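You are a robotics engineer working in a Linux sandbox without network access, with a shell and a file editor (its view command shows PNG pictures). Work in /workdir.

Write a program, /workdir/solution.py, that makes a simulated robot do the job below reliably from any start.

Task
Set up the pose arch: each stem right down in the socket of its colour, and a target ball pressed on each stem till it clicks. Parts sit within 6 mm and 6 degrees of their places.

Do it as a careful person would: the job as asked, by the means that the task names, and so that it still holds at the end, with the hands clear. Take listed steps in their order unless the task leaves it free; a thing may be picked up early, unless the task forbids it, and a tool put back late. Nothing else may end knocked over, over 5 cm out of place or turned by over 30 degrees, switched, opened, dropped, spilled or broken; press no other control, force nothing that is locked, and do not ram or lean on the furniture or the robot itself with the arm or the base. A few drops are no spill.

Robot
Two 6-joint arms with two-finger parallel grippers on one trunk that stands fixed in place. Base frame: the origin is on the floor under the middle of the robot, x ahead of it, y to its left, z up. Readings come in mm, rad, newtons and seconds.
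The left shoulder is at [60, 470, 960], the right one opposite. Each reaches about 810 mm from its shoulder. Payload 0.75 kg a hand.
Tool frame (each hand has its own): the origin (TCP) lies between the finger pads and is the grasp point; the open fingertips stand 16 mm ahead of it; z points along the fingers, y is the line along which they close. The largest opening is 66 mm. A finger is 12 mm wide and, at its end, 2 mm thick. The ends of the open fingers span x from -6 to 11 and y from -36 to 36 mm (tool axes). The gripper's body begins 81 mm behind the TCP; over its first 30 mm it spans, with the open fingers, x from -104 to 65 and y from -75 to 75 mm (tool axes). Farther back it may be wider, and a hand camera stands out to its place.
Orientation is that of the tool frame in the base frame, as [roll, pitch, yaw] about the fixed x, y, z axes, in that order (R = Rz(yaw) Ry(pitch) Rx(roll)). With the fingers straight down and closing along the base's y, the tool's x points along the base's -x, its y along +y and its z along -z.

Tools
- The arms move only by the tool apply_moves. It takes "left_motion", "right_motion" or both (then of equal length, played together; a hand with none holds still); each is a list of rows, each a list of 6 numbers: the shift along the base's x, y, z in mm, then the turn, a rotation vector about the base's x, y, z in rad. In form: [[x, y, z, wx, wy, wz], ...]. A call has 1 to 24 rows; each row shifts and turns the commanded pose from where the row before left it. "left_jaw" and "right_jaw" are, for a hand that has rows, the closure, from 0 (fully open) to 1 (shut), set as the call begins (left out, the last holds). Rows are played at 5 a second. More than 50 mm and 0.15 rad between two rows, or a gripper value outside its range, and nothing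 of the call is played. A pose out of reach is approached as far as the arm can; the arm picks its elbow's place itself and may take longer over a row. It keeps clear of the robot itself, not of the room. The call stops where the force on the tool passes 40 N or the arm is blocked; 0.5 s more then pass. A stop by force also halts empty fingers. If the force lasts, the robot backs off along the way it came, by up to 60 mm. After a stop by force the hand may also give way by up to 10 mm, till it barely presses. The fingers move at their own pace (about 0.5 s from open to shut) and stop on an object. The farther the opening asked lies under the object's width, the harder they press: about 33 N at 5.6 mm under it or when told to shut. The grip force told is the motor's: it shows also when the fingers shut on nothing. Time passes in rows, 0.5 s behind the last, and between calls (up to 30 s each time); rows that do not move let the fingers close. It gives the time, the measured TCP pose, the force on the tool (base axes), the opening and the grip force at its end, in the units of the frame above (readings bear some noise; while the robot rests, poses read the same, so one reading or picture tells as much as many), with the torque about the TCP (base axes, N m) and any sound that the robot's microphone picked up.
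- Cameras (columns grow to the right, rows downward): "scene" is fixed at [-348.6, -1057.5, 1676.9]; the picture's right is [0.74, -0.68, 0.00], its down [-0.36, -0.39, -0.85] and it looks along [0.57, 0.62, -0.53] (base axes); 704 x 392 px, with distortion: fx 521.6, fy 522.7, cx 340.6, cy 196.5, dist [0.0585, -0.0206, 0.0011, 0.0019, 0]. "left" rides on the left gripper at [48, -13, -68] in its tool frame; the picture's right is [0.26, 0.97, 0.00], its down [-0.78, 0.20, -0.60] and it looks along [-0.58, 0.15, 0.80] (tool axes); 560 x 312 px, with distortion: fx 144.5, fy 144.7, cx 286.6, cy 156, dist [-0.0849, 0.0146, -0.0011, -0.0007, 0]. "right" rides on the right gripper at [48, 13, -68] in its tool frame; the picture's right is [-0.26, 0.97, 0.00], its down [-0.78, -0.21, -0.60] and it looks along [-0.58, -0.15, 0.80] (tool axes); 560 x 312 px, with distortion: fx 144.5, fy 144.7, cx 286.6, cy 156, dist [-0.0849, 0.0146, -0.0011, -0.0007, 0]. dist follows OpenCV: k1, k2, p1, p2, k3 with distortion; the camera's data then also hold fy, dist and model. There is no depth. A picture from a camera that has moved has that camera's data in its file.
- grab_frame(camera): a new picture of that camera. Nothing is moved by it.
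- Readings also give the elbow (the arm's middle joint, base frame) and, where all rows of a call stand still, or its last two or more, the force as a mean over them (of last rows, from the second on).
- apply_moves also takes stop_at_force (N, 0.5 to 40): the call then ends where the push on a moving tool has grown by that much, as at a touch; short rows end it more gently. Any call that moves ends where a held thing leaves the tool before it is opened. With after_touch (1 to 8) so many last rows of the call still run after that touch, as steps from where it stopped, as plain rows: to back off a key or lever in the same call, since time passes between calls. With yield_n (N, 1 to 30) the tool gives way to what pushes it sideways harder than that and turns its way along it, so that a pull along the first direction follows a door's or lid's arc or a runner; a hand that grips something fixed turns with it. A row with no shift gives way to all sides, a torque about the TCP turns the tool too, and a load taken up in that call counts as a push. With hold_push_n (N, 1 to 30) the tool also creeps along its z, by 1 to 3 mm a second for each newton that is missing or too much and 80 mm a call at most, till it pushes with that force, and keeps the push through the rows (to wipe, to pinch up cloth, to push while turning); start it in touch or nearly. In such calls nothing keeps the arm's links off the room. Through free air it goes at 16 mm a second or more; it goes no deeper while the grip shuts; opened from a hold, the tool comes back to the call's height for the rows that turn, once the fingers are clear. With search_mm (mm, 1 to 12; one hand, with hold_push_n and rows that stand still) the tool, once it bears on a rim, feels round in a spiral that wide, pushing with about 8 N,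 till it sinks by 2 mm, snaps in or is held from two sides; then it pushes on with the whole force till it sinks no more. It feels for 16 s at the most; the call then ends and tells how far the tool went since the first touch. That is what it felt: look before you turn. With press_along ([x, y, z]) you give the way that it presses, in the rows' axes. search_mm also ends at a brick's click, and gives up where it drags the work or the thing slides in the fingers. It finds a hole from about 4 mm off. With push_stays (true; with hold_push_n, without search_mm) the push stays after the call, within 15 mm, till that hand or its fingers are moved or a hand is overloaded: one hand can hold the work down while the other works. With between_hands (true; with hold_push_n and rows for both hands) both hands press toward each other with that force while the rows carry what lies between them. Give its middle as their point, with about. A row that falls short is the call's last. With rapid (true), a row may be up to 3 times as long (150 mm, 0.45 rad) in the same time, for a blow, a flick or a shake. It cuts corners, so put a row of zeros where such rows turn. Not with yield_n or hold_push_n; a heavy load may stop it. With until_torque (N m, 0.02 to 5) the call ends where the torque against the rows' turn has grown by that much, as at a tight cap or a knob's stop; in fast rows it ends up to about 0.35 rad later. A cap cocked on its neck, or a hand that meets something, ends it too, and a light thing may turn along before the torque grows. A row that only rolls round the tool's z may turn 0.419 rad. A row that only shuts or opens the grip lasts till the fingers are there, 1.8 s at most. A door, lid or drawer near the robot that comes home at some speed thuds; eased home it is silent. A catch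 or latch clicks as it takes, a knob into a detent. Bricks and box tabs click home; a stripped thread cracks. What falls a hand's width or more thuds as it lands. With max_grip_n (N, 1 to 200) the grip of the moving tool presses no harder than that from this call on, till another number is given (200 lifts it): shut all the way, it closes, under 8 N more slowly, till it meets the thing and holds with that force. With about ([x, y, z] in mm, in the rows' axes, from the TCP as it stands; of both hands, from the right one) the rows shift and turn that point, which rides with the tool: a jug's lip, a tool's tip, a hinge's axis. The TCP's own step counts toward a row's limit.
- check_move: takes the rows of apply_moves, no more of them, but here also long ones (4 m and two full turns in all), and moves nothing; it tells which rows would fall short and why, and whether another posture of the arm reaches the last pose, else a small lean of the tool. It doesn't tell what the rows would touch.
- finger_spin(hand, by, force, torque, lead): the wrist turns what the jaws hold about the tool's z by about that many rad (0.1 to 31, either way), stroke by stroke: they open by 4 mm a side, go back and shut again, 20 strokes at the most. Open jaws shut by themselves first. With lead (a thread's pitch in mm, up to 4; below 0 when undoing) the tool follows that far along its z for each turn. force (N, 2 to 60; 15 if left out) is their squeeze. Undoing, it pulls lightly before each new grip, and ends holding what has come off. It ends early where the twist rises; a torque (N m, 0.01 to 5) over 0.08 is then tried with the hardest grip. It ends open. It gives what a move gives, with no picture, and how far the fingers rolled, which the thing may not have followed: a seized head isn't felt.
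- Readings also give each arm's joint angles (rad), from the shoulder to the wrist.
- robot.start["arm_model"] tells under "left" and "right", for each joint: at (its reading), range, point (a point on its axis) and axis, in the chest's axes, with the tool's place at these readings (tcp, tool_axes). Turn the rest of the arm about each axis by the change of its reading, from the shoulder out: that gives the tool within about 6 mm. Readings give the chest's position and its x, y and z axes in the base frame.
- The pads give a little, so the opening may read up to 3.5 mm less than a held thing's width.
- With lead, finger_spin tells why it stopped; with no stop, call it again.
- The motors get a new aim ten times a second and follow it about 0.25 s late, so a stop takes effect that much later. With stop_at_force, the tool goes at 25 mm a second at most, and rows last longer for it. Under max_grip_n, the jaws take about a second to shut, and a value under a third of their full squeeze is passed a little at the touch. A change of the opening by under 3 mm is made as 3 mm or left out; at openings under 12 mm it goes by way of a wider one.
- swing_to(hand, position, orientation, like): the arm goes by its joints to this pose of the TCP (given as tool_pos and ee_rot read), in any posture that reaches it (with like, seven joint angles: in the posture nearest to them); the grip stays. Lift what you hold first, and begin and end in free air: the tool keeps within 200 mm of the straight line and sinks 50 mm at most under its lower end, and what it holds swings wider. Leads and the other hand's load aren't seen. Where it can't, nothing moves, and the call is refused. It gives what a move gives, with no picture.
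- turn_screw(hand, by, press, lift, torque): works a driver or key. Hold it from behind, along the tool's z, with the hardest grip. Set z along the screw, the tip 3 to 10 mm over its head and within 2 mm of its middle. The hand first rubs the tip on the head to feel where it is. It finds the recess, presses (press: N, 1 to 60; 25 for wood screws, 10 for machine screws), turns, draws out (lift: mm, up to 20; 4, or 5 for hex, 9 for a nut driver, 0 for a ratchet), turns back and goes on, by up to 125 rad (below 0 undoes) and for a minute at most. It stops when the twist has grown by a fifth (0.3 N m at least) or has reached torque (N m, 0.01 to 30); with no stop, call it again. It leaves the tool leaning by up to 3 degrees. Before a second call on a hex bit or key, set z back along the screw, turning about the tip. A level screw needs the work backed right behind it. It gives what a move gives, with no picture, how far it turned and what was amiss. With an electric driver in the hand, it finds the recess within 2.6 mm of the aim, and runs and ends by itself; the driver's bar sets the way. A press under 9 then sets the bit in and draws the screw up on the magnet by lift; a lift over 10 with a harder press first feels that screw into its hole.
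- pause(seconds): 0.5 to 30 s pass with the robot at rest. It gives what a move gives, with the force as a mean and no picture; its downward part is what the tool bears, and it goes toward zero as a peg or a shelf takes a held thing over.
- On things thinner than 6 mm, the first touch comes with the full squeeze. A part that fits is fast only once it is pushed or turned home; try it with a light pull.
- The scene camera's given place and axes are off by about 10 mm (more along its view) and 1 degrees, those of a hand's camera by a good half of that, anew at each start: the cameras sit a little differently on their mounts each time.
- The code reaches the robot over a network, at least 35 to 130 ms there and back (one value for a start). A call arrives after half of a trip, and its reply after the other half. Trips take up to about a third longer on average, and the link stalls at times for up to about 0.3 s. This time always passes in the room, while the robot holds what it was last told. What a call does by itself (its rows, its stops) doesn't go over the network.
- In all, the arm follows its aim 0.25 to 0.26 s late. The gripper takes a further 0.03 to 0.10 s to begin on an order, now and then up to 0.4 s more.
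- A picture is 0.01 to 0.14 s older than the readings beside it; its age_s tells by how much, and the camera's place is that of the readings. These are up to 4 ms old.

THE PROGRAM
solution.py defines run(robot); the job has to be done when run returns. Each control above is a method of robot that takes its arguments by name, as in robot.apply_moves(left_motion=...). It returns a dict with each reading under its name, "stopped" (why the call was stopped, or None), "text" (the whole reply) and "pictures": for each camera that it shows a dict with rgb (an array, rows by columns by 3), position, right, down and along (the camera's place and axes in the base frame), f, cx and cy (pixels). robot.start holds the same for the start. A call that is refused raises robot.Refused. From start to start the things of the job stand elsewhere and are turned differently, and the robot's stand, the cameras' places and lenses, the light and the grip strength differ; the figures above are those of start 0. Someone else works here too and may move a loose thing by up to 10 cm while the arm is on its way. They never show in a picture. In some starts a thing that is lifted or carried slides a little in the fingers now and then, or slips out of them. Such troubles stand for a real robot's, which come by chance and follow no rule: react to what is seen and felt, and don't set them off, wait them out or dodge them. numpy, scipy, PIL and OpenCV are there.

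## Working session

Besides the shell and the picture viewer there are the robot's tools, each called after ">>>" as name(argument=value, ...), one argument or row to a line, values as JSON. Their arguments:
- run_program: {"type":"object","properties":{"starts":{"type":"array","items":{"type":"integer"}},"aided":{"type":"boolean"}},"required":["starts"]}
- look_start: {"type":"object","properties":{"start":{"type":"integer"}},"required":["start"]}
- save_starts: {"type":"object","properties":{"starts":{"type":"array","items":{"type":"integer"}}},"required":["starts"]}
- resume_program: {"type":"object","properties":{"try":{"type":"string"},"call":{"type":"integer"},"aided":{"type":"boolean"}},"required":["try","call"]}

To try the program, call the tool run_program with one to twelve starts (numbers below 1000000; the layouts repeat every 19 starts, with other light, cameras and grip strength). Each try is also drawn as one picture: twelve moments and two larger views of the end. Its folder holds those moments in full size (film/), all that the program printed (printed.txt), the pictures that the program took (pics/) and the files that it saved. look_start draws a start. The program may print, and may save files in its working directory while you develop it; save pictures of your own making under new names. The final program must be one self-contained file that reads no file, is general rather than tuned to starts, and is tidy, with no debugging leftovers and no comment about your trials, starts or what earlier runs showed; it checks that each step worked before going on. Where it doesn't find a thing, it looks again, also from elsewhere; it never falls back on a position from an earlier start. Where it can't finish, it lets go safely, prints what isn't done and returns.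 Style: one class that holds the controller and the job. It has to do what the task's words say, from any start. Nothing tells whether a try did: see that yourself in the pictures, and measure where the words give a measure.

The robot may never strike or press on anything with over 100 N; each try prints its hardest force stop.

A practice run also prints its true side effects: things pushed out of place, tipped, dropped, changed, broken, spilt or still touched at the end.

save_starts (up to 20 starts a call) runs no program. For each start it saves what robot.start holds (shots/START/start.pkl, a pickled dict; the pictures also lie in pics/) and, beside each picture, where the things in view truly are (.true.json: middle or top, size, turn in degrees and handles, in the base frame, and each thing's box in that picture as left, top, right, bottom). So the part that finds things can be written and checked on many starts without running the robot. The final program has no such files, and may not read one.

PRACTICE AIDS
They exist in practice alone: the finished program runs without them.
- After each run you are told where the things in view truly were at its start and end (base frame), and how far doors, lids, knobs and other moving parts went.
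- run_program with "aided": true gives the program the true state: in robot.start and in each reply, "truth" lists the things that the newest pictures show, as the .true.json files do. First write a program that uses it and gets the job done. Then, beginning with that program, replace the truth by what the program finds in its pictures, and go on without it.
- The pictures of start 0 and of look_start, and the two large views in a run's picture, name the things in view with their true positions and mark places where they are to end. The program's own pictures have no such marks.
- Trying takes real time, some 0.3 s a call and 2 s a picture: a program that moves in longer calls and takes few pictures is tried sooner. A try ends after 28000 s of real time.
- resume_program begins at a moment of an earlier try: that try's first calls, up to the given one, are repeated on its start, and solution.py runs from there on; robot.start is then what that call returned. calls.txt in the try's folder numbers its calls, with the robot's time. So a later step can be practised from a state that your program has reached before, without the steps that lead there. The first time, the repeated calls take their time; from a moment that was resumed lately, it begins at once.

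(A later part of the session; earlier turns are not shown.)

```bash
cd /workdir; cat src/b_vis.py src/d_parts.py; cat dev/lib.py; cat /tmp/r23.py
```

```text
# --------------------------------------------------------------------------------- vision

def colour_cast(pictures):
    """The tint of the brighter half of these pictures, which is the table's."""
    smooth = np.vstack([cv2.GaussianBlur(picture["rgb"].astype(np.float32), (0, 0), 1.0) for picture in pictures])
    grey = smooth.mean(2)
    bright = (grey >= np.median(grey)) & (grey < 245)
    return np.median(smooth[bright] / (grey[bright, None] + 1e-3), axis=0)


def develop(picture, pose, cast):
    """A white-balanced picture with its lens, its camera's pose and a map of each colour."""
    image = picture["rgb"].astype(np.float32) / cast
    hue, saturation, value = cv2.split(cv2.cvtColor(cv2.GaussianBlur(image, (0, 0), 0.7) / 255, cv2.COLOR_RGB2HSV))
    coloured = np.clip((saturation * value / (value + 0.047) - 0.17) / 0.15, 0, 1)
    colours = {name: coloured * np.clip((30 - np.abs((hue - centre + 180) % 360 - 180)) / 10, 0, 1)
               for name, centre in HUES.items()}
    smooth = cv2.GaussianBlur(image, (0, 0), 1.0)
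    grey = smooth.mean(2)
    level = np.percentile(grey, 80)
    colours["dark"] = np.clip(2.5 - 4 * grey / level, 0, 1)
    # The balls are a shade warmer than the table, on their shaded side too.
    warmth = (smooth[..., 0] - smooth[..., 2]) / np.maximum(grey, 0.85 * level) / 0.05
    colours["pale"] = np.maximum(np.clip(warmth, 0, 1), picture["rgb"].max(2) > 247) * (1 - coloured)
    return Record(image=image, grey=image.mean(2) / level, colours=colours, pose=pose, size=np.array(grey.shape[::-1]),
                  focal=np.array([picture["f"], picture["fy"]]), centre=np.array([picture["cx"], picture["cy"]]),
                  lens=np.array(picture["dist"], float))


def project(view, points):
    local = (points - view.pose[:3, 3]) @ view.pose[:3, :3]
    depth = np.maximum(local[..., 2], 1.0)
    x, y = local[..., 0] / depth, local[..., 1] / depth
    k1, k2, p1, p2 = view.lens[:4]
    r2 = x * x + y * y
    gain = 1 + r2 * (k1 + r2 * k2)
    return view.centre + view.focal * np.stack([x * gain + 2 * p1 * x * y + p2 * (r2 + 2 * x * x),
                                                y * gain + p1 * (r2 + 2 * y * y) + 2 * p2 * x * y], -1)


def rays(view, pixels):
    matrix = np.array([[view.focal[0], 0, view.centre[0]], [0, view.focal[1], view.centre[1]], [0, 0, 1]])
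    flat = cv2.undistortPointsIter(np.asarray(pixels, float).reshape(-1, 1, 2), matrix, view.lens,
                                   None, None, (3, 50, 1e-6))[:, 0]
    return unit(np.c_[flat, np.ones(len(flat))]) @ view.pose[:3, :3].T


def in_frame(view, pixels, margin=3):
    return ((pixels > margin) & (pixels < view.size - 1 - margin)).all(-1)


def sample(layer, pixels):
    """The values of a picture or a map at fractional pixels."""
    flat = np.clip(pixels, -9, 9999).reshape(-1, 2).astype(np.float32)
    grid = np.resize(flat, (len(flat) // 1024 + 1, 1024, 2)) if len(flat) else np.zeros((1, 1, 2), np.float32)
    values = cv2.remap(layer, grid, None, cv2.INTER_CUBIC, borderMode=cv2.BORDER_REPLICATE)
    return values.reshape((-1,) + layer.shape[2:])[:len(flat)].reshape(pixels.shape[:-1] + layer.shape[2:])


def hidden(view, points, things):
    """Which points lie behind, or inside, one of these things."""
    covered = np.zeros(len(points), bool)
    for thing in things:
        back = inv(thing.pose)
        local, eye = carry(back, points), carry(back, view.pose[:3, 3])
        sight = unit(local - eye)
        for body in thing.solids:
            near = norm(np.cross(sight, body.centre - eye), axis=1) < body.radius
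            if near.any():
                height = local[near] @ body.planes[:, :3].T + body.planes[:, 3] + 0.3
                rate = (eye - local[near]) @ body.planes[:, :3].T
                crossing = -height / np.where(rate == 0, 1e-9, rate)
                enters = np.where(rate < 0, crossing, 0).max(1)
                covered[near] |= np.maximum(enters, 0) < np.minimum(np.where(rate >= 0, crossing, 1).min(1), 1)
    return covered


def outline(view, thing, blockers, spacing=2.5):
    """Points on the edges of a thing that the camera sees, and the way across each edge in the picture."""
    eye = carry(inv(thing.pose), view.pose[:3, 3])
    rows = []
    for number, body in enumerate(thing.solids):
        if body.look:
            facing = ((eye - body.ends[:, :1]) * body.normals).sum(2) > 0
            rim = facing[:, 0] != facing[:, 1]
            crease = facing.all(1) & (body.normals.prod(1).sum(1) < 0.9) & (body.look != "dark")
            sight = unit(body.ends - eye)
            length = (rim | crease) * np.radians(angle(sight[:, 0], sight[:, 1])) * view.focal[0] / spacing
            total = np.cumsum(length)
            marks = np.arange(0.5, total[-1])
            edge = np.searchsorted(total, marks)
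            along = body.ends[edge, 1] - body.ends[edge, 0]
            point = body.ends[edge, 1] - along * ((total[edge] - marks) / length[edge])[:, None]
            rows.append(np.c_[point, unit(along), body.normals[edge].sum(1), rim[edge], np.full(len(edge), number)])
    rows = np.vstack(rows)
    rows = rows[in_frame(view, project(view, carry(thing.pose, rows[:, :3])))]
    rows = rows[~hidden(view, carry(thing.pose, rows[:, :3]), [thing] + blockers)]
    pixels, ahead, outside = (project(view, carry(thing.pose, rows[:, :3] + 0.1 * way))
                              for way in (0, rows[:, 3:6], rows[:, 6:9]))
    across = unit(ahead - pixels)[:, ::-1] * (1, -1)
    across *= np.where(((outside - pixels) * across).sum(1) < 0, -1, 1)[:, None]
    # Edges that run side by side within the blur can't be told apart.
    i, j = cKDTree(pixels).query_pairs(3.5, output_type="ndarray").T
    apart = np.abs(((pixels[i] - pixels[j]) * across[i]).sum(1))
    twins = (np.abs((across[i] * across[j]).sum(1)) > 0.97) & (apart > 0.6) & (apart < 2.7)
    keep = ~np.isin(np.arange(len(rows)), np.r_[i[twins], j[twins]])
    part = rows[keep, 10].astype(int)
    return Record(points=rows[keep, :3], pixels=pixels[keep], across=across[keep], rim=rows[keep, 9] > 0, part=part,
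                  looks=np.array([body.look or "" for body in thing.solids])[part])


def find_edges(view, marks, reach):
    """For each point of an outline, the nearest fitting edge in the picture and how much it counts."""
    offsets = np.arange(-reach - 2.5, reach + 2.6, 0.5)
    line = marks.pixels[:, None] + offsets[:, None] * marks.across[:, None]
    sideways = (marks.across[:, ::-1] * (1, -1))[:, None]
    profile = np.maximum(sum(sample(view.image, line + k * sideways) for k in (-1, 0, 1)) / 3, 0)
    slope = 2 * gaussian_filter1d(profile, 1.2, axis=1, order=1)
    strength = norm(slope, axis=2)
    peak = (strength >= np.roll(strength, 1, 1)) & (strength > np.roll(strength, -1, 1)) & (np.abs(offsets) <= reach)
    merit = peak * (strength > 3) * np.minimum(strength, 25) ** 0.7 * np.exp(-2 * (offsets / reach) ** 2)
    merit[marks.looks == "dark"] *= slope[marks.looks == "dark"].sum(2) > 12
    for colour in set(marks.looks) & set(HUES):
        these = marks.looks == colour
        painted = sample(view.colours[colour], line[these]) > 0.5
        merit[these] *= np.roll(painted, 4, 1) & (np.roll(painted, -5, 1) != marks.rim[these, None])
    row, column = np.arange(len(line)), np.clip(merit.argmax(1), 2, len(offsets) - 3)
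    worth = (merit.max(1, initial=0) > 0) * np.minimum(strength[row, column] / 12, 1)
    # Blur mixes light, not grey values, so the exact place is taken from the picture without its gamma.
    strength = norm(gaussian_filter1d(profile ** 1.6, 1.2, axis=1, order=1), axis=2)
    column += np.argmax([strength[row, column + k] for k in (-1, 0, 1)], 0) - 1
    before, at, after = (strength[row, column + k] for k in (-1, 0, 1))
    fine = np.clip(0.25 * (before - after) / np.minimum(before - 2 * at + after, -1e-6), -0.5, 0.5)
    return marks.pixels + (offsets[column] + fine)[:, None] * marks.across, worth


def placed(thing, pose):
    return Record(solids=thing.solids, pose=pose)


def search(sights, thing, pivot, doubt):
    """The pose, within about doubt (in the pivot's frame), that best lays a thing on its colours.

    Each of the sights is a picture and the things that may be in the way in it.
    """
    outlines = [(view, outline(view, thing, blockers)) for view, blockers in sights]
    rims = [(view, colour, marks.points[these], marks.across[these]) for view, marks in outlines
            for colour in sorted(set(marks.looks) & set(view.colours)) for these in [(marks.looks == colour) & marks.rim]]
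    mean, width, random = np.zeros(6), doubt, np.random.default_rng(0)
    for blur in (3, 3, 2.5, 2, 1.5, 1.5, 1, 1, 1) if rims else ():
        steps = mean + width * random.normal(size=(250, 6))
        poses = pivot @ from_step(steps) @ inv(pivot) @ thing.pose
        merit = -((steps / doubt) ** 2).sum(1)
        for view, colour, points, across in rims:
            layer = cv2.GaussianBlur(view.colours[colour], (0, 0), blur)
            pixels, across = project(view, carry(poses, points)), (blur + 1) * across
            merit += (sample(layer, pixels - across) - sample(layer, pixels + across)).sum(1) * blur
        best = steps[np.argsort(-merit)[:20]]
        mean, width = best[:10].mean(0), (width + best.std(0)) / 2
    return pivot @ from_step(mean) @ inv(pivot) @ thing.pose


def fit(sights, thing, pivot, doubt, reaches=(5, 4, 3, 2)):
    """Fits a thing's edges to the sights, keeping within about doubt of its pose.

    Gives the pose, the information on it (in the pivot's frame), and for each of the thing's solids
    the number of edge points in sight and the number that met an edge.
    """
    start, total = inv(pivot) @ thing.pose, np.zeros(6)
    for reach in reaches:
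        moved = placed(thing, pivot @ from_step(total) @ start)
        found = [(view, marks, *find_edges(view, marks, reach))
                 for view, marks in ((view, outline(view, moved, blockers)) for view, blockers in sights)]
        for _ in range(3):
            errors, slopes = [], []
            for view, marks, edges, _ in found:
                local = carry(from_step(total) @ start, marks.points)
                error = [((project(view, carry(pivot, local + way)) - edges) * marks.across).sum(1)
                         for way in np.vstack([np.zeros(3), 0.01 * np.eye(3)])]
                slope = (np.array(error[1:]) - error[0]).T / 0.01
                errors.append(error[0])
                slopes.append(np.c_[slope, np.cross(local - total[:3], slope)])
            error, slope, worth = np.concatenate(errors), np.vstack(slopes), np.concatenate([f[3] for f in found])
            weights = worth / (1 + (error / (0.35 * reach)) ** 2) ** 2 / 0.5 ** 2
            information = slope.T @ (slope * weights[:, None])
            total -= np.linalg.solve(information + np.diag(doubt ** -2.0), slope.T @ (weights * error) + total / doubt ** 2)
    part = np.concatenate([f[1].part for f in found])
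    telling = np.concatenate([f[1].rim | (f[1].looks == "plain") for f in found])
    seen, met = (np.bincount(part, telling * w, len(thing.solids)) for w in (1, (worth > 0) & (np.abs(error) < 0.8)))
    return Record(pose=pivot @ from_step(total) @ start, information=information, seen=seen, met=met,
                  count=met.sum(), share=met.sum() / max(seen.sum(), 1))


def match(sights, thing, pivot, doubt):
    """Searches for a thing by its colours, then fits its edges."""
    return fit(sights, placed(thing, search(sights, thing, pivot, doubt)), pivot, doubt)


def fixture_candidates(view, thing, count=4):
    """The likeliest poses on the table of a thing with several colours, facing the robot."""
    places = lattice(range(220, 720, 7), range(-450, 550, 7), 0)[:, :, 0]
    layers = {colour: cv2.GaussianBlur(cv2.dilate(layer, np.ones((3, 3))), (0, 0), 2) for colour, layer in view.colours.items()}
    yaws, merit = np.arange(-40, 41, 8), []
    for yaw in yaws:
        pose = shift(z=TABLE) @ turn("z", yaw)
        merit.append(0)
        for body in thing.solids:
            if body.look in HUES:
                pixels = project(view, places + carry(pose, body.centre + (0, 0, 10)))
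                merit[-1] += sample(layers[body.look], pixels) * in_frame(view, pixels)
    merit = np.array(merit)
    peaks = np.argwhere((merit == maximum_filter(merit, (len(yaws), 7, 7))) & (merit > 1.2))
    peaks = sorted(peaks, key=lambda peak: -merit[tuple(peak)])[:count]
    return [shift(*places[row, column, :2], TABLE) @ turn("z", yaws[k]) for k, row, column in peaks]


def best_placement(views, poses, corners, layer):
    """Of these poses, the one that best lays a flat shape on the high values of a map, and how well."""
    following = np.roll(corners, 1, 0)
    border = np.linspace(corners, following, 12)[1:-1]
    inward, merit = unit(corners.mean(0) - (corners + following) / 2), 0
    for view, margin in product(views, (4, 10)):
        pixels = project(view, carry(poses, np.array([border + margin * inward, border - margin * inward]).reshape(-1, 3)))
        free = (in_frame(view, pixels) & (sample(view.unmasked, pixels) > 0.5)).reshape(len(poses), 2, -1).all(1)
        inner, outer = sample(layer(view), pixels).reshape(len(poses), 2, -1).swapaxes(0, 1)
        merit += ((inner - outer) * free).mean(1) / 2
    return poses[np.argmax(merit)], merit.max()


def painted(view, colour, points, blockers):
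    """For each point, whether the camera has it in sight, and whether it then shows this colour."""
    pixels = project(view, points)
    in_sight = in_frame(view, pixels) & (sample(view.unmasked, pixels) > 0.5)
    in_sight[in_sight] = ~hidden(view, points[in_sight], blockers)
    return in_sight, in_sight & (sample(view.colours[colour], pixels) > 0.5)


def resting_poses(view, pixels, length, table, count=6000):
    """Random poses of a stem that lies, stands or leans, each across one of these pixels."""
    random = np.random.default_rng(0)
    kind, along = random.integers(4, size=count), random.uniform(0, length, count)
    tilt = np.choose(kind, [90, 0, random.uniform(70, 90, count), random.uniform(0, 90, count)])
    foot = np.choose(kind, [STEM_WIDTH / 2, *random.uniform((0, 6, 0), (10, 16, 70), (count, 3)).T])
    poses = turn("z", random.uniform(0, 360, count)) @ turn("y", tilt)
    eye, sight = view.pose[:3, 3], rays(view, random.choice(pixels, count))
    reach = (table + foot + along * poses[:, 2, 2] - eye[2]) / sight[:, 2]
    poses[:, :3, 3] = eye + reach[:, None] * sight - along[:, None] * poses[:, :3, 2]
    return poses[(reach > 0) & (reach < 500)]

# ------------------------------------------------------------------------ parts and grips

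def grip_at(slant, depth, height=0.0, skew=0.0):
    """A part's pose in the tool: its lower end points toward the camera's side, slant degrees off the fingers."""
    return shift(PAD_X, 0, depth) @ turn("y", 180 + slant) @ turn("x", skew) @ shift(z=-height)


def new_stem(colour, crowned=False):
    """A stem, bare or with its ball on.

    Like a ball it has a list of grips. Those of quality 0 only serve to lay it where it can be taken better;
    those below 0 are for a stem that has fallen awkwardly.
    """
    length, solids = STEM_LENGTH[colour], stem_solids(colour)
    grips = [(grip_at(slant, depth, min(length - 22, 66)), 0.3 - 0.003 * abs(slant - 55) - 0.005 * (depth - 6))
             for slant in ((65, 75) if crowned else (35, 45, 57, 65, 75)) for depth in (6, 13)]
    grips += [(grip_at(slant, 13, height), 0) for slant in (60, 90, 120) for height in (22, length / 2 - 4)]
    grips += [(grip_at(slant, 13, height, skew), -3 - 0.01 * abs(skew)) for slant in (40, 60, 90, 120, 140)
              for height in (12, length / 2 - 4, length - 22) for skew in (0, -25, 25, -45, 45)]
    spine = np.linspace((0, 0, 0), (0, 0, length), 12)
    hull, lying = (spine[:, None] + box(STEM_WIDTH, STEM_WIDTH, (0,))).reshape(-1, 3), turn("y", -90)
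    if crowned:
        top = shift(z=length + COLLAR_END - PIN_LENGTH)
        solids = solids[:1] + [solid(carry(top, body.corners), body.look) for body in ball_solids()]
        hull, lying = np.vstack([hull, carry(top, sphere(BALL_RADIUS, 40))]), shift(z=3) @ turn("y", -86)
    return Record(name=colour + " stem", colour=colour, crowned=crowned, solids=solids, pose=None, state="racked",
                  spine=spine, hull=hull, spins=turn("z", np.arange(0, 360, 90)), thickness=11.2, opening=32.0,
                  grips=np.array([grip for grip, _ in grips]), quality=np.array([quality for _, quality in grips]),
                  lying=shift(z=STEM_WIDTH / 2) @ lying @ shift(z=-length / 2))


def new_ball(centre):
    grips = [(grip_at(slant, depth, 0, skew), 0.3 - 0.003 * abs(slant - 70) - 0.008 * abs(skew) - 0.02 * (depth - 6.5))
             for slant in (38, 50, 62, 75, 88, 100) for depth, skew in ((6.5, 0), (9, 0), (9, -15), (9, 15))]
    grips += [(grip_at(slant, 9, 0, skew), 0) for slant in (-100, -75, -50, 20, 125) for skew in (0, -15, 15)]
    grips += [(grip_at(slant, 9, 0, skew), 0) for slant in (-75, 75) for skew in (-32, 32)]
    return Record(name="ball", colour=None, solids=ball_solids(), pose=shift(*centre), state="glimpsed", evidence=0.0,
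                  hull=np.vstack([sphere(BALL_RADIUS, 40), cylinder(COLLAR_RADIUS, -COLLAR_END, -16)[::3]]),
                  spins=turn("z", np.arange(0, 360, 15)), thickness=26.5, opening=42.0,
                  grips=np.array([grip for grip, _ in grips]), quality=np.array([quality for _, quality in grips]),
                  lying=shift(z=BALL_RADIUS) @ turn("y", -BALL_TILT))


def among(thing, things):
    return any(thing is other for other in things)


def in_view(part, grip):
    """Whether the end that is to be fitted points to where the hand's camera can guide it."""
    way = -grip[:3, 2]
    return way[0] > 0.3 and way[2] > (-0.45 if part.colour is None else 0.1) and abs(way[1]) < 0.42


def way_out(part):
    """The way to lift a part: along its axis if it stands in something, else straight up."""
    return part.pose[:3, 2] if part.pose[2, 2] > 0.7 else UP


def nearest_spin(part, pose, like):
    """Of the poses that a part's symmetry makes equal to this one, the one that is turned most like another."""
    local = inv(pose) @ like
    degrees = np.degrees(np.arctan2(local[1, 0] - local[0, 1], local[0, 0] + local[1, 1]))
    return pose @ turn("z", degrees if part.colour is None else 90 * round(degrees / 90))


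def centred(part, grip):
    """The grip once the closing pads have centred the part between them, and squared it if it is a stem."""
    if part.colour is not None:
        face = grip[:3, :2].T[np.argmax(np.abs(grip[1, :2]))]
        pads = shift(PAD_X, 0, 9)
        across = np.array([0, np.sign(face[1]), 0])
        grip = pads @ from_step(np.r_[0, 0, 0, unit(np.cross(face, across)) * np.radians(angle(face, across))]) @ inv(pads) @ grip
    return shift(y=-grip[1, 3]) @ grip

import sys,pickle,time; sys.path.insert(0,'/workdir/dev')
import glob,os
src=''.join(open(f).read() for f in ['/workdir/src/a_geo.py','/workdir/src/b_vis.py']+sorted(glob.glob('/workdir/src/b2_*.py'))+['/workdir/src/d_parts.py','/workdir/src/c_arm.py']+sorted(glob.glob('/workdir/src/e_*.py')))
open('/tmp/core.py','w').write(src); sys.path.insert(0,'/tmp')
from core import *
from view import grid,up
np.set_printoptions(precision=2,suppress=True,linewidth=200)
S6=np.array([1,1,1,57.3,57.3,57.3])
def log(run): return pickle.load(open(sorted(glob.glob(f'/workdir/runs/{run}*/log.pkl'),key=len)[0],'rb'))
def view_of(d):
    v=develop(d['picture'],d['pose'],d['cast'] if 'cast' in d else colour_cast([d['picture']])); v.hand=d['hand']; v.width=d['width']; v.tool=d['pose']@inv(d['mount']); v.picture=d['picture']; return v
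def draw(v,things=(),k=2,bx=(130,0,430,220),B=()):
    im=up(v.picture,k,0.7)
    for th in things:
        for u in outline(v,th,list(B)).pixels: cv2.circle(im,tuple(((u+0.5)*k-0.5).round().astype(int)),1 if k>2 else 0,(255,255,0),-1)
    return im[bx[1]*k:bx[3]*k,bx[0]*k:bx[2]*k]
def show(ims,n,f='a'): cv2.imwrite(f'/workdir/v/{f}.png',grid(ims,n))
def job_at(d):
    """A job object with the state logged beside a view."""
    J=PoseArchJob.__new__(PoseArchJob)
    class R: pass
    r=R(); r.start=pickle.load(open(sorted(glob.glob('/workdir/shots/*/start.pkl'))[0],'rb')); J.__init__(r)
    J.table=d['table']; J.arch.pose=d['arch']; J.rack.pose=d['rack']; J.plate.pose=d['arch']@shift(-140,-280); J.leaflet.pose=d['arch']@shift(160,-50)@turn('z',8)
    a=J.arms[d['hand']]; a.offsets=d['offsets']; a.mount=d['mount']; a.cast=d['cast']; a.grip=d['grip']
    J.joints=lambda hand: d['joints'] if hand==d['hand'] else J.home(hand)
    J.width=lambda hand: d['width'] if hand==d['hand'] else 66
    for c in d.get('crowned',()): J.stems[c]=new_stem(c,True)
    for n,s,p in d['things']:
        if n=='ball':
            b=new_ball(np.zeros(3)); b.pose,b.state=p,s; J.balls.append(b)
        else:
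            b=J.stems[n.split()[0]]; b.pose,b.state=p,s
        if s=='held': a.load=b
    return J
import sys; sys.path.insert(0,'/workdir/dev')
from lib import *
V,M=log(sys.argv[1]); ims=[]
for d in V:
    if d['call'] in map(int,sys.argv[2:]):
        v=view_of(d); b=new_ball(np.zeros(3))
        ims.append(draw(v,[],5,(230,40,350,160)))
        ims.append(draw(v,[placed(b,v.tool@d['grip'])],5,(230,40,350,160)))
show(ims[::2]+ims[1::2],len(ims)//2)
```

```bash
cd /workdir; cat src/e_plan.py; cat src/z_dev.py src/z_fault.py; cat dev/faults.json; sed -n 1,75p src/a_geo.py
```

```text
    # --- planning

    def options(self, hand, part, poses, grips, up, width):
        """The ways to hold a part at these poses, indexed by pose, grip, and spin and wrist.

        Each has four postures (at the part, drawn back, raised, raised and drawn back), a merit,
        and the height of the hand's lowest point over the table.
        """
        tools = poses[:, None, None] @ part.spins @ inv(grips)[:, None]
        raised, back = shift(*up * self.RAISE) @ tools, shift(z=-self.BACK)
        q = self.postures(hand, np.stack([tools, tools @ back, raised, raised @ back], -3)).swapaxes(-2, -3)
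        merit = np.minimum(ease(q).min(-1), 0.3) - 0.05 * (q[..., 0, 4] < 0)
        points, needs = hand_points(width)
        outer = ConvexHull(points).vertices
        low = (tools[..., 2, :3] @ points[outer].T - needs[outer]).min(-1) + tools[..., 2, 3] - self.table
        merit[~(np.ptp(q, axis=-2).max(-1) < 0.9) | (low < 0.5)[..., None]] = -1
        shape = (len(poses), len(grips), -1)
        return Record(hand=hand, part=part, width=width, q=q.reshape(shape + (4, 6)), merit=merit.reshape(shape),
                      low=np.repeat(low, 2, -1))

    def first_clear(self, options, pose, grip, margin=0):
        """The postures of the best of the options for one pose and grip that keep clear of everything."""
        q, merit = options.q[pose, grip], options.merit[pose, grip]
        rank = (merit - 0.01 * np.nan_to_num(np.abs(q[:, 0] - self.joints(options.hand)).sum(1))
                + 0.025 * np.minimum(options.low[pose, grip], 7))
        best = (-np.inf, None)
        for k in [k for k in np.argsort(-rank) if merit[k] > 0][:10]:
            if rank[k] < best[0]:
                break
            room = self.room(options.hand, q[k], options.width, skip=[options.part], table=False).min()
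            if room > margin and rank[k] - 0.015 * max(14 - room, 0) > best[0]:
                best = rank[k] - 0.015 * max(14 - room, 0), q[k]
        return best[1]

    def fitting(self, hand, part, grips, goal):
        return self.options(hand, part, goal.pose[None], grips, goal.pose[:3, 2], part.opening)

    def spots(self, part, goal):
        """Poses for laying a part on the free table, and how well it could be fitted from each."""
        poses = np.array([self.arch.pose @ shift(x, y) @ turn("z", yaw) @ part.lying
                          for x in (-215, -175, -135) for y in range(-105, 141, 35) for yaw in range(0, 360, 30)])
        points = carry(poses, part.hull).reshape(-1, 3)
        free = np.min([distances(carry(inv(thing.pose), points), body, 80)
                       for thing in self.obstacles([part]) for body in thing.solids], 0).reshape(len(poses), -1).min(1)
        poses, free = poses[free > 18], free[free > 18]
        onward = np.full(len(poses), -1.0)
        for hand in SIDES:
            good = part.grips[part.quality > 0]
            fitting = self.fitting(hand, part, good, goal)
            works = [k for k in range(len(good)) if self.first_clear(fitting, 0, k) is not None]
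            if works:
                taking = self.options(hand, part, poses, good[works], UP, part.opening)
                onward = np.maximum(onward, np.minimum(taking.merit.max(2), fitting.merit.max(2)[:, works]).max(1))
        return poses, np.minimum(onward, 0.005 * free)

    def plan_fitting(self, part, goal, pose=None):
        """A hand, a grip and the postures to take a part (were it at this pose) and fit it at once; or None."""
        grips, choices = part.grips[part.quality > 0], []
        for hand in SIDES:
            taking = (self.options(hand, part, part.pose[None], grips, way_out(part), part.opening) if pose is None else
                      self.options(hand, part, pose[None], grips, UP, part.opening))
            fitting = self.fitting(hand, part, grips, goal)
            merit = np.minimum(taking.merit[0].max(1), fitting.merit[0].max(1))
            choices += [(merit[k] + part.quality[k], k, taking, fitting) for k in np.flatnonzero(merit > 0.04)]
        for margin, (_, k, taking, fitting) in product((8, 0), sorted(choices, key=lambda choice: -choice[0])):
            stops = self.first_clear(taking, 0, k)
            if stops is not None and self.first_clear(fitting, 0, k, margin) is not None:
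                return taking.hand, grips[k], stops
        return None

    def plan_laying(self, hand, goal):
        """The postures to lay the load on the table: if possible flat, and so that it can be fitted from there."""
        part, grip = self.arms[hand].load, self.arms[hand].grip
        poses, onward = self.spots(part, goal)
        hanging = shift(z=self.table + 2 + max(FINGERTIP, carry(grip, part.hull)[:, 2].max())) @ DOWN @ grip
        hanging = np.array([shift(*pose[:2, 3]) @ turn("z", 30 * k) @ hanging for k, pose in enumerate(poses)])
        makeshift = None
        for resting in [shift(z=drop) @ poses for drop in (0.5, 2, 4, 8)] + [hanging]:
            laying = self.options(hand, part, resting, grip[None], UP, part.opening)
            merit = np.minimum(laying.merit.max((1, 2)), np.maximum(onward, 0.001))
            for k in np.argsort(-merit - 0.1 * onward)[:40]:
                stops = self.first_clear(laying, k, 0) if merit[k] > 0 else None
                if stops is not None and onward[k] > 0 and self.plan_fitting(part, goal, poses[k]):
                    return stops
                makeshift = stops if makeshift is None else makeshift
            if makeshift is not None:
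                return makeshift
        raise Setback("there is no place to lay the %s down" % part.name)

    def plan_relay(self, part, goal):
        """A hand, a grip and the postures to take a part and lay it where it can be taken better; or None."""
        poses, onward = self.spots(part, goal)
        best, choices = np.argsort(-onward)[:90], []
        for hand in SIDES:
            taking = self.options(hand, part, part.pose[None], part.grips, way_out(part), part.opening)
            for k in np.flatnonzero(taking.merit[0].max(1) > 0):
                laying = self.options(hand, part, poses[best], part.grips[k:k + 1], UP, part.opening)
                merit = min(taking.merit[0, k].max(), np.minimum(laying.merit.max((1, 2)), onward[best]).max())
                choices.append((max(merit, 0) + 0.5 * part.quality[k] - (merit <= 0), k, taking))
        for _, k, taking in sorted(choices, key=lambda choice: -choice[0]):
            stops = self.first_clear(taking, 0, k)
            if stops is not None:
                return taking.hand, part.grips[k], stops
        return None

    def socket(self, colour):
        """The goal for a stem: its pose at home, what holds it there, and how it goes in (in mm and N)."""
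        mouth = self.arch.pose @ socket_mouth(colour)
        return Record(colour=colour, takes=self.stems[colour].name, pose=mouth @ shift(z=-SOCKET_DEPTH),
                      holder=self.arch, mouth=mouth, doubt=spread(2.5, 0.8),
                      depth=SOCKET_DEPTH, entered=SOCKET_DEPTH - 2, play=1.3, force=12)

    def pin(self, colour):
        """The same for the ball on this stem."""
        top = self.stems[colour].pose @ shift(z=STEM_LENGTH[colour])
        return Record(colour=colour, takes="ball", pose=top @ shift(z=COLLAR_END - PIN_LENGTH),
                      holder=self.stems[colour], mouth=top, doubt=spread((2.5, 2.5, 2), (1, 1, 2)),
                      depth=PIN_LENGTH, entered=5.5, play=1.0, force=24)

import sys,pickle,time,builtins; sys.path.insert(0,'/workdir/dev')
import devjob
S6=np.array([1,1,1,57.3,57.3,57.3])
_log=open('log.txt','w',buffering=1)
_last=[None]
def print(*a):
    if str(a)==_last[0]: return
    _last[0]=str(a)
    builtins.print(*a,file=_log)
    t=str(a[0])
    if not t.startswith((' ','take','lay','plate','leaflet','t','left','right')) or t.startswith('the') or t.startswith('things'): builtins.print(*a)
devjob.print=print
def run(robot):
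    J=devjob.wrap(PoseArchJob,globals())(robot)
    try: J.run()
    finally:
        J.save()
        L=open('log.txt').read().split('\n')
        builtins.print('pecks',[int(l.split()[4]) for l in L if 'PECK' in l and ' in ' in l],'misses',sum('PECK' in l and ' miss ' in l for l in L),'takes',sum(l.startswith('take') for l in L),'slid',sum('SLID' in l for l in L))

import sys,pickle,time,builtins,json; sys.path.insert(0,'/workdir/dev')
import devjob
S6=np.array([1,1,1,57.3,57.3,57.3])
_log=open('log.txt','w',buffering=1)
_last=[None]
def print(*a):
    if str(a)==_last[0]: return
    _last[0]=str(a)
    builtins.print(*a,file=_log)
    t=str(a[0])
    if not t.startswith((' ','take','lay','plate','leaflet','t','left','right')) or t.startswith('the') or t.startswith('things'): builtins.print(*[str(x)[:110] for x in a])
devjob.print=print
CFG=json.load(open('/workdir/dev/faults.json'))
def run(robot):
    rng=np.random.default_rng(int(robot.start['pictures']['scene']['rgb'].sum()))
    class F(devjob.wrap(PoseArchJob,globals())):
        drop=None; left=CFG['most']
        def take(s,part,hand,grip,stops):
            s.drop=None; s.was=0
            if s.left>0 and rng.random()<CFG['drop_stem' if part.colour else 'drop_ball']:
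                s.drop=int(rng.integers(2,6) if rng.random()<CFG['early'] else rng.integers(6,45))
            return super().take(part,hand,grip,stops)
        def fetch(s,goal,parts):
            if s.left>0 and parts and parts[0].state=='loose' and not getattr(s,'was',0) and rng.random()<CFG['move']:
                s.was=1
                p=min(parts,key=lambda part: norm(part.pose[:3,3]-goal.pose[:3,3])); a=rng.random()*6.283; r=rng.uniform(15,100); c=p.pose[:3,3]; s.left-=1
                p.pose=shift(r*np.cos(a),r*np.sin(a))@shift(*c)@turn('z',rng.uniform(-30,30))@shift(*-c)@p.pose
                print('FAULT moved',p.name,round(r),s.calls)
            return super().fetch(goal,parts)
        def play(s,hand,aims,**o):
            arm=s.arms[hand]
            if arm.load is not None and s.drop is not None and not o:
                if len(aims)>s.drop:
                    n,s.drop=s.drop,None; s.left-=1
                    if n: super().play(hand,aims[:n])
                    print('FAULT drop',arm.load.name,carry(inv(s.arch.pose),carry(s.carried(hand),arm.load.hull.mean(0))).round(),s.calls)
                    super().play(hand,np.repeat(arm.aim[None],4,0),**{hand+'_jaw':1-(arm.load.thickness+14)/66})
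                    super().play(hand,np.repeat(arm.aim[None],2,0),**{hand+'_jaw':1})
                    raise Setback('FAULT stop')
                s.drop-=len(aims)
            return super().play(hand,aims,**o)
    J=F(robot)
    try: J.run()
    finally:
        J.save()
        L=open('log.txt').read().split('\n')
        builtins.print('pecks',[int(l.split()[4]) for l in L if 'PECK' in l and ' in ' in l],'misses',sum('PECK' in l and ' miss ' in l for l in L),'takes',sum(l.startswith('take') for l in L))
{"most":3,"drop_stem":0.3,"drop_ball":0.2,"early":0.8,"move":0.1}
"""Sets up the pose arch: five stems into their sockets, then a target ball onto each stem.

Everything is found by fitting the known shapes of the parts to the pictures of the hand
cameras. The same pictures calibrate the arms. A part that no single hand can both fetch and
fit is laid on the table in between and taken up again.

Lengths are in mm. A pose is a 4 x 4 matrix; a step is a shift and a rotation vector.
"""
from contextlib import suppress
from itertools import product
from types import SimpleNamespace as Record

import cv2
import numpy as np
from numpy.linalg import inv, norm
from scipy.ndimage import gaussian_filter, gaussian_filter1d, maximum_filter
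from scipy.optimize import least_squares
from scipy.spatial import ConvexHull, cKDTree
from scipy.spatial.transform import Rotation

# The robot.
SIDES = {"left": 1, "right": -1}
SHOULDER = np.array([60.0, 470.0, 960.0])
UPPER_ARM, ELBOW_BEND, FOREARM, HAND = 305.94, 0.1974, 300.0, 199.8
JOINT_MIN = np.array([-3.054, -1.815, 0.035, -3.054, -1.833, -3.054])
JOINT_MAX = np.array([3.054, 1.222, 3.107, 3.054, 2.199, 3.054])
JOINT_SAG = np.array([0, 3.1, 3.1, 12.0, 8.0, 0]) * 1e-3  # rad for each N m of weight
JOINT_PLAY = np.array([5.0, 6.5, 8.0, 2.5, 3.0, 2.5]) * 1e-3  # rad, lost to friction
JOINT_PLAY_LOADED = np.array([0, 1.0, 0, 0, 0, 0]) * 1e-3  # and this for each N m
JOINT_STIFFNESS = np.array([43, 265, 227, 65, 140, 25])  # N m for each rad
JOINT_LEAD = 0.11  # rad; with a command much farther ahead, the arm counts as blocked
JOINT_LEVER = np.array([550, 550, 400, 150, 200, 60])  # mm at the tool for each rad
WIDEST = 66.0
FINGERTIP = 15.25
PAD_X = 3.0
# Where the left hand first looks from, and the right one mirrored: x, y, z, and tilt and yaw in degrees.
STATIONS = (((330, 330, 1020, 15, 15), (360, 170, 1030, 25, -25), (360, 20, 1020, 15, -55)),
            ((380, 60, 1040, 25, -30), (400, 250, 1030, 20, -45), (360, 400, 1020, 20, -15)),
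            ((280, 280, 1000, 10, 0), (290, 120, 1020, 20, 10), (300, -40, 1040, 20, -30)))

# The parts.
TABLE = 740.0
HUES = {"red": 0, "yellow": 47, "green": 137, "blue": 216, "purple": 280}
STEM_LENGTH = {"green": 124, "red": 84, "blue": 104, "purple": 84, "yellow": 104}  # in rack order
SOCKET_TILT = {"red": (-36, 0), "yellow": (-18, -18), "green": (0, 0), "blue": (18, -18), "purple": (36, 0)}
STEM_WIDTH, PIN_LENGTH, PIN_RADIUS, SOCKET_DEPTH = 11.9, 9.3, 3.0, 28.5
STEM_LEAN = 1.3  # degrees that it sags in a slanting socket
BALL_RADIUS, COLLAR_RADIUS, COLLAR_START, COLLAR_END = 14.0, 8.0, 11.6, 24.0
BALL_TILT = 75.0  # degrees off upright, when it lies on sphere and collar
PLATE_TOP = np.array([(-24, -132, 6), (24, -132, 6), (24, 132, 6), (-24, 132, 6)], float)  # of the balls' peg plate
LEAFLET_FACE = np.array([(0, -210, 0), (135, -210, 265), (135, 210, 265), (0, 210, 0)], float)

Setback = RuntimeError  # raised where a step did not work out; it may be tried again
TROUBLES = (Setback, ValueError)  # the latter comes from a fit that has nothing to go by


# ---------------------------------------------------------------------------------- poses

def shift(x=0.0, y=0.0, z=0.0):
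    pose = np.eye(4)
    pose[:3, 3] = x, y, z
    return pose


def turn(axis, degrees):
    i, j = {"x": (1, 2), "y": (2, 0), "z": (0, 1)}[axis]
    cos, sin = np.cos(np.radians(degrees)), np.sin(np.radians(degrees))
    poses = np.tile(np.eye(4), np.shape(degrees) + (1, 1))
    poses[..., i, i], poses[..., i, j], poses[..., j, i], poses[..., j, j] = cos, -sin, sin, cos
    return poses


def from_step(steps):
    steps = np.asarray(steps, float)
    poses = np.zeros(steps.shape[:-1] + (4, 4))
```

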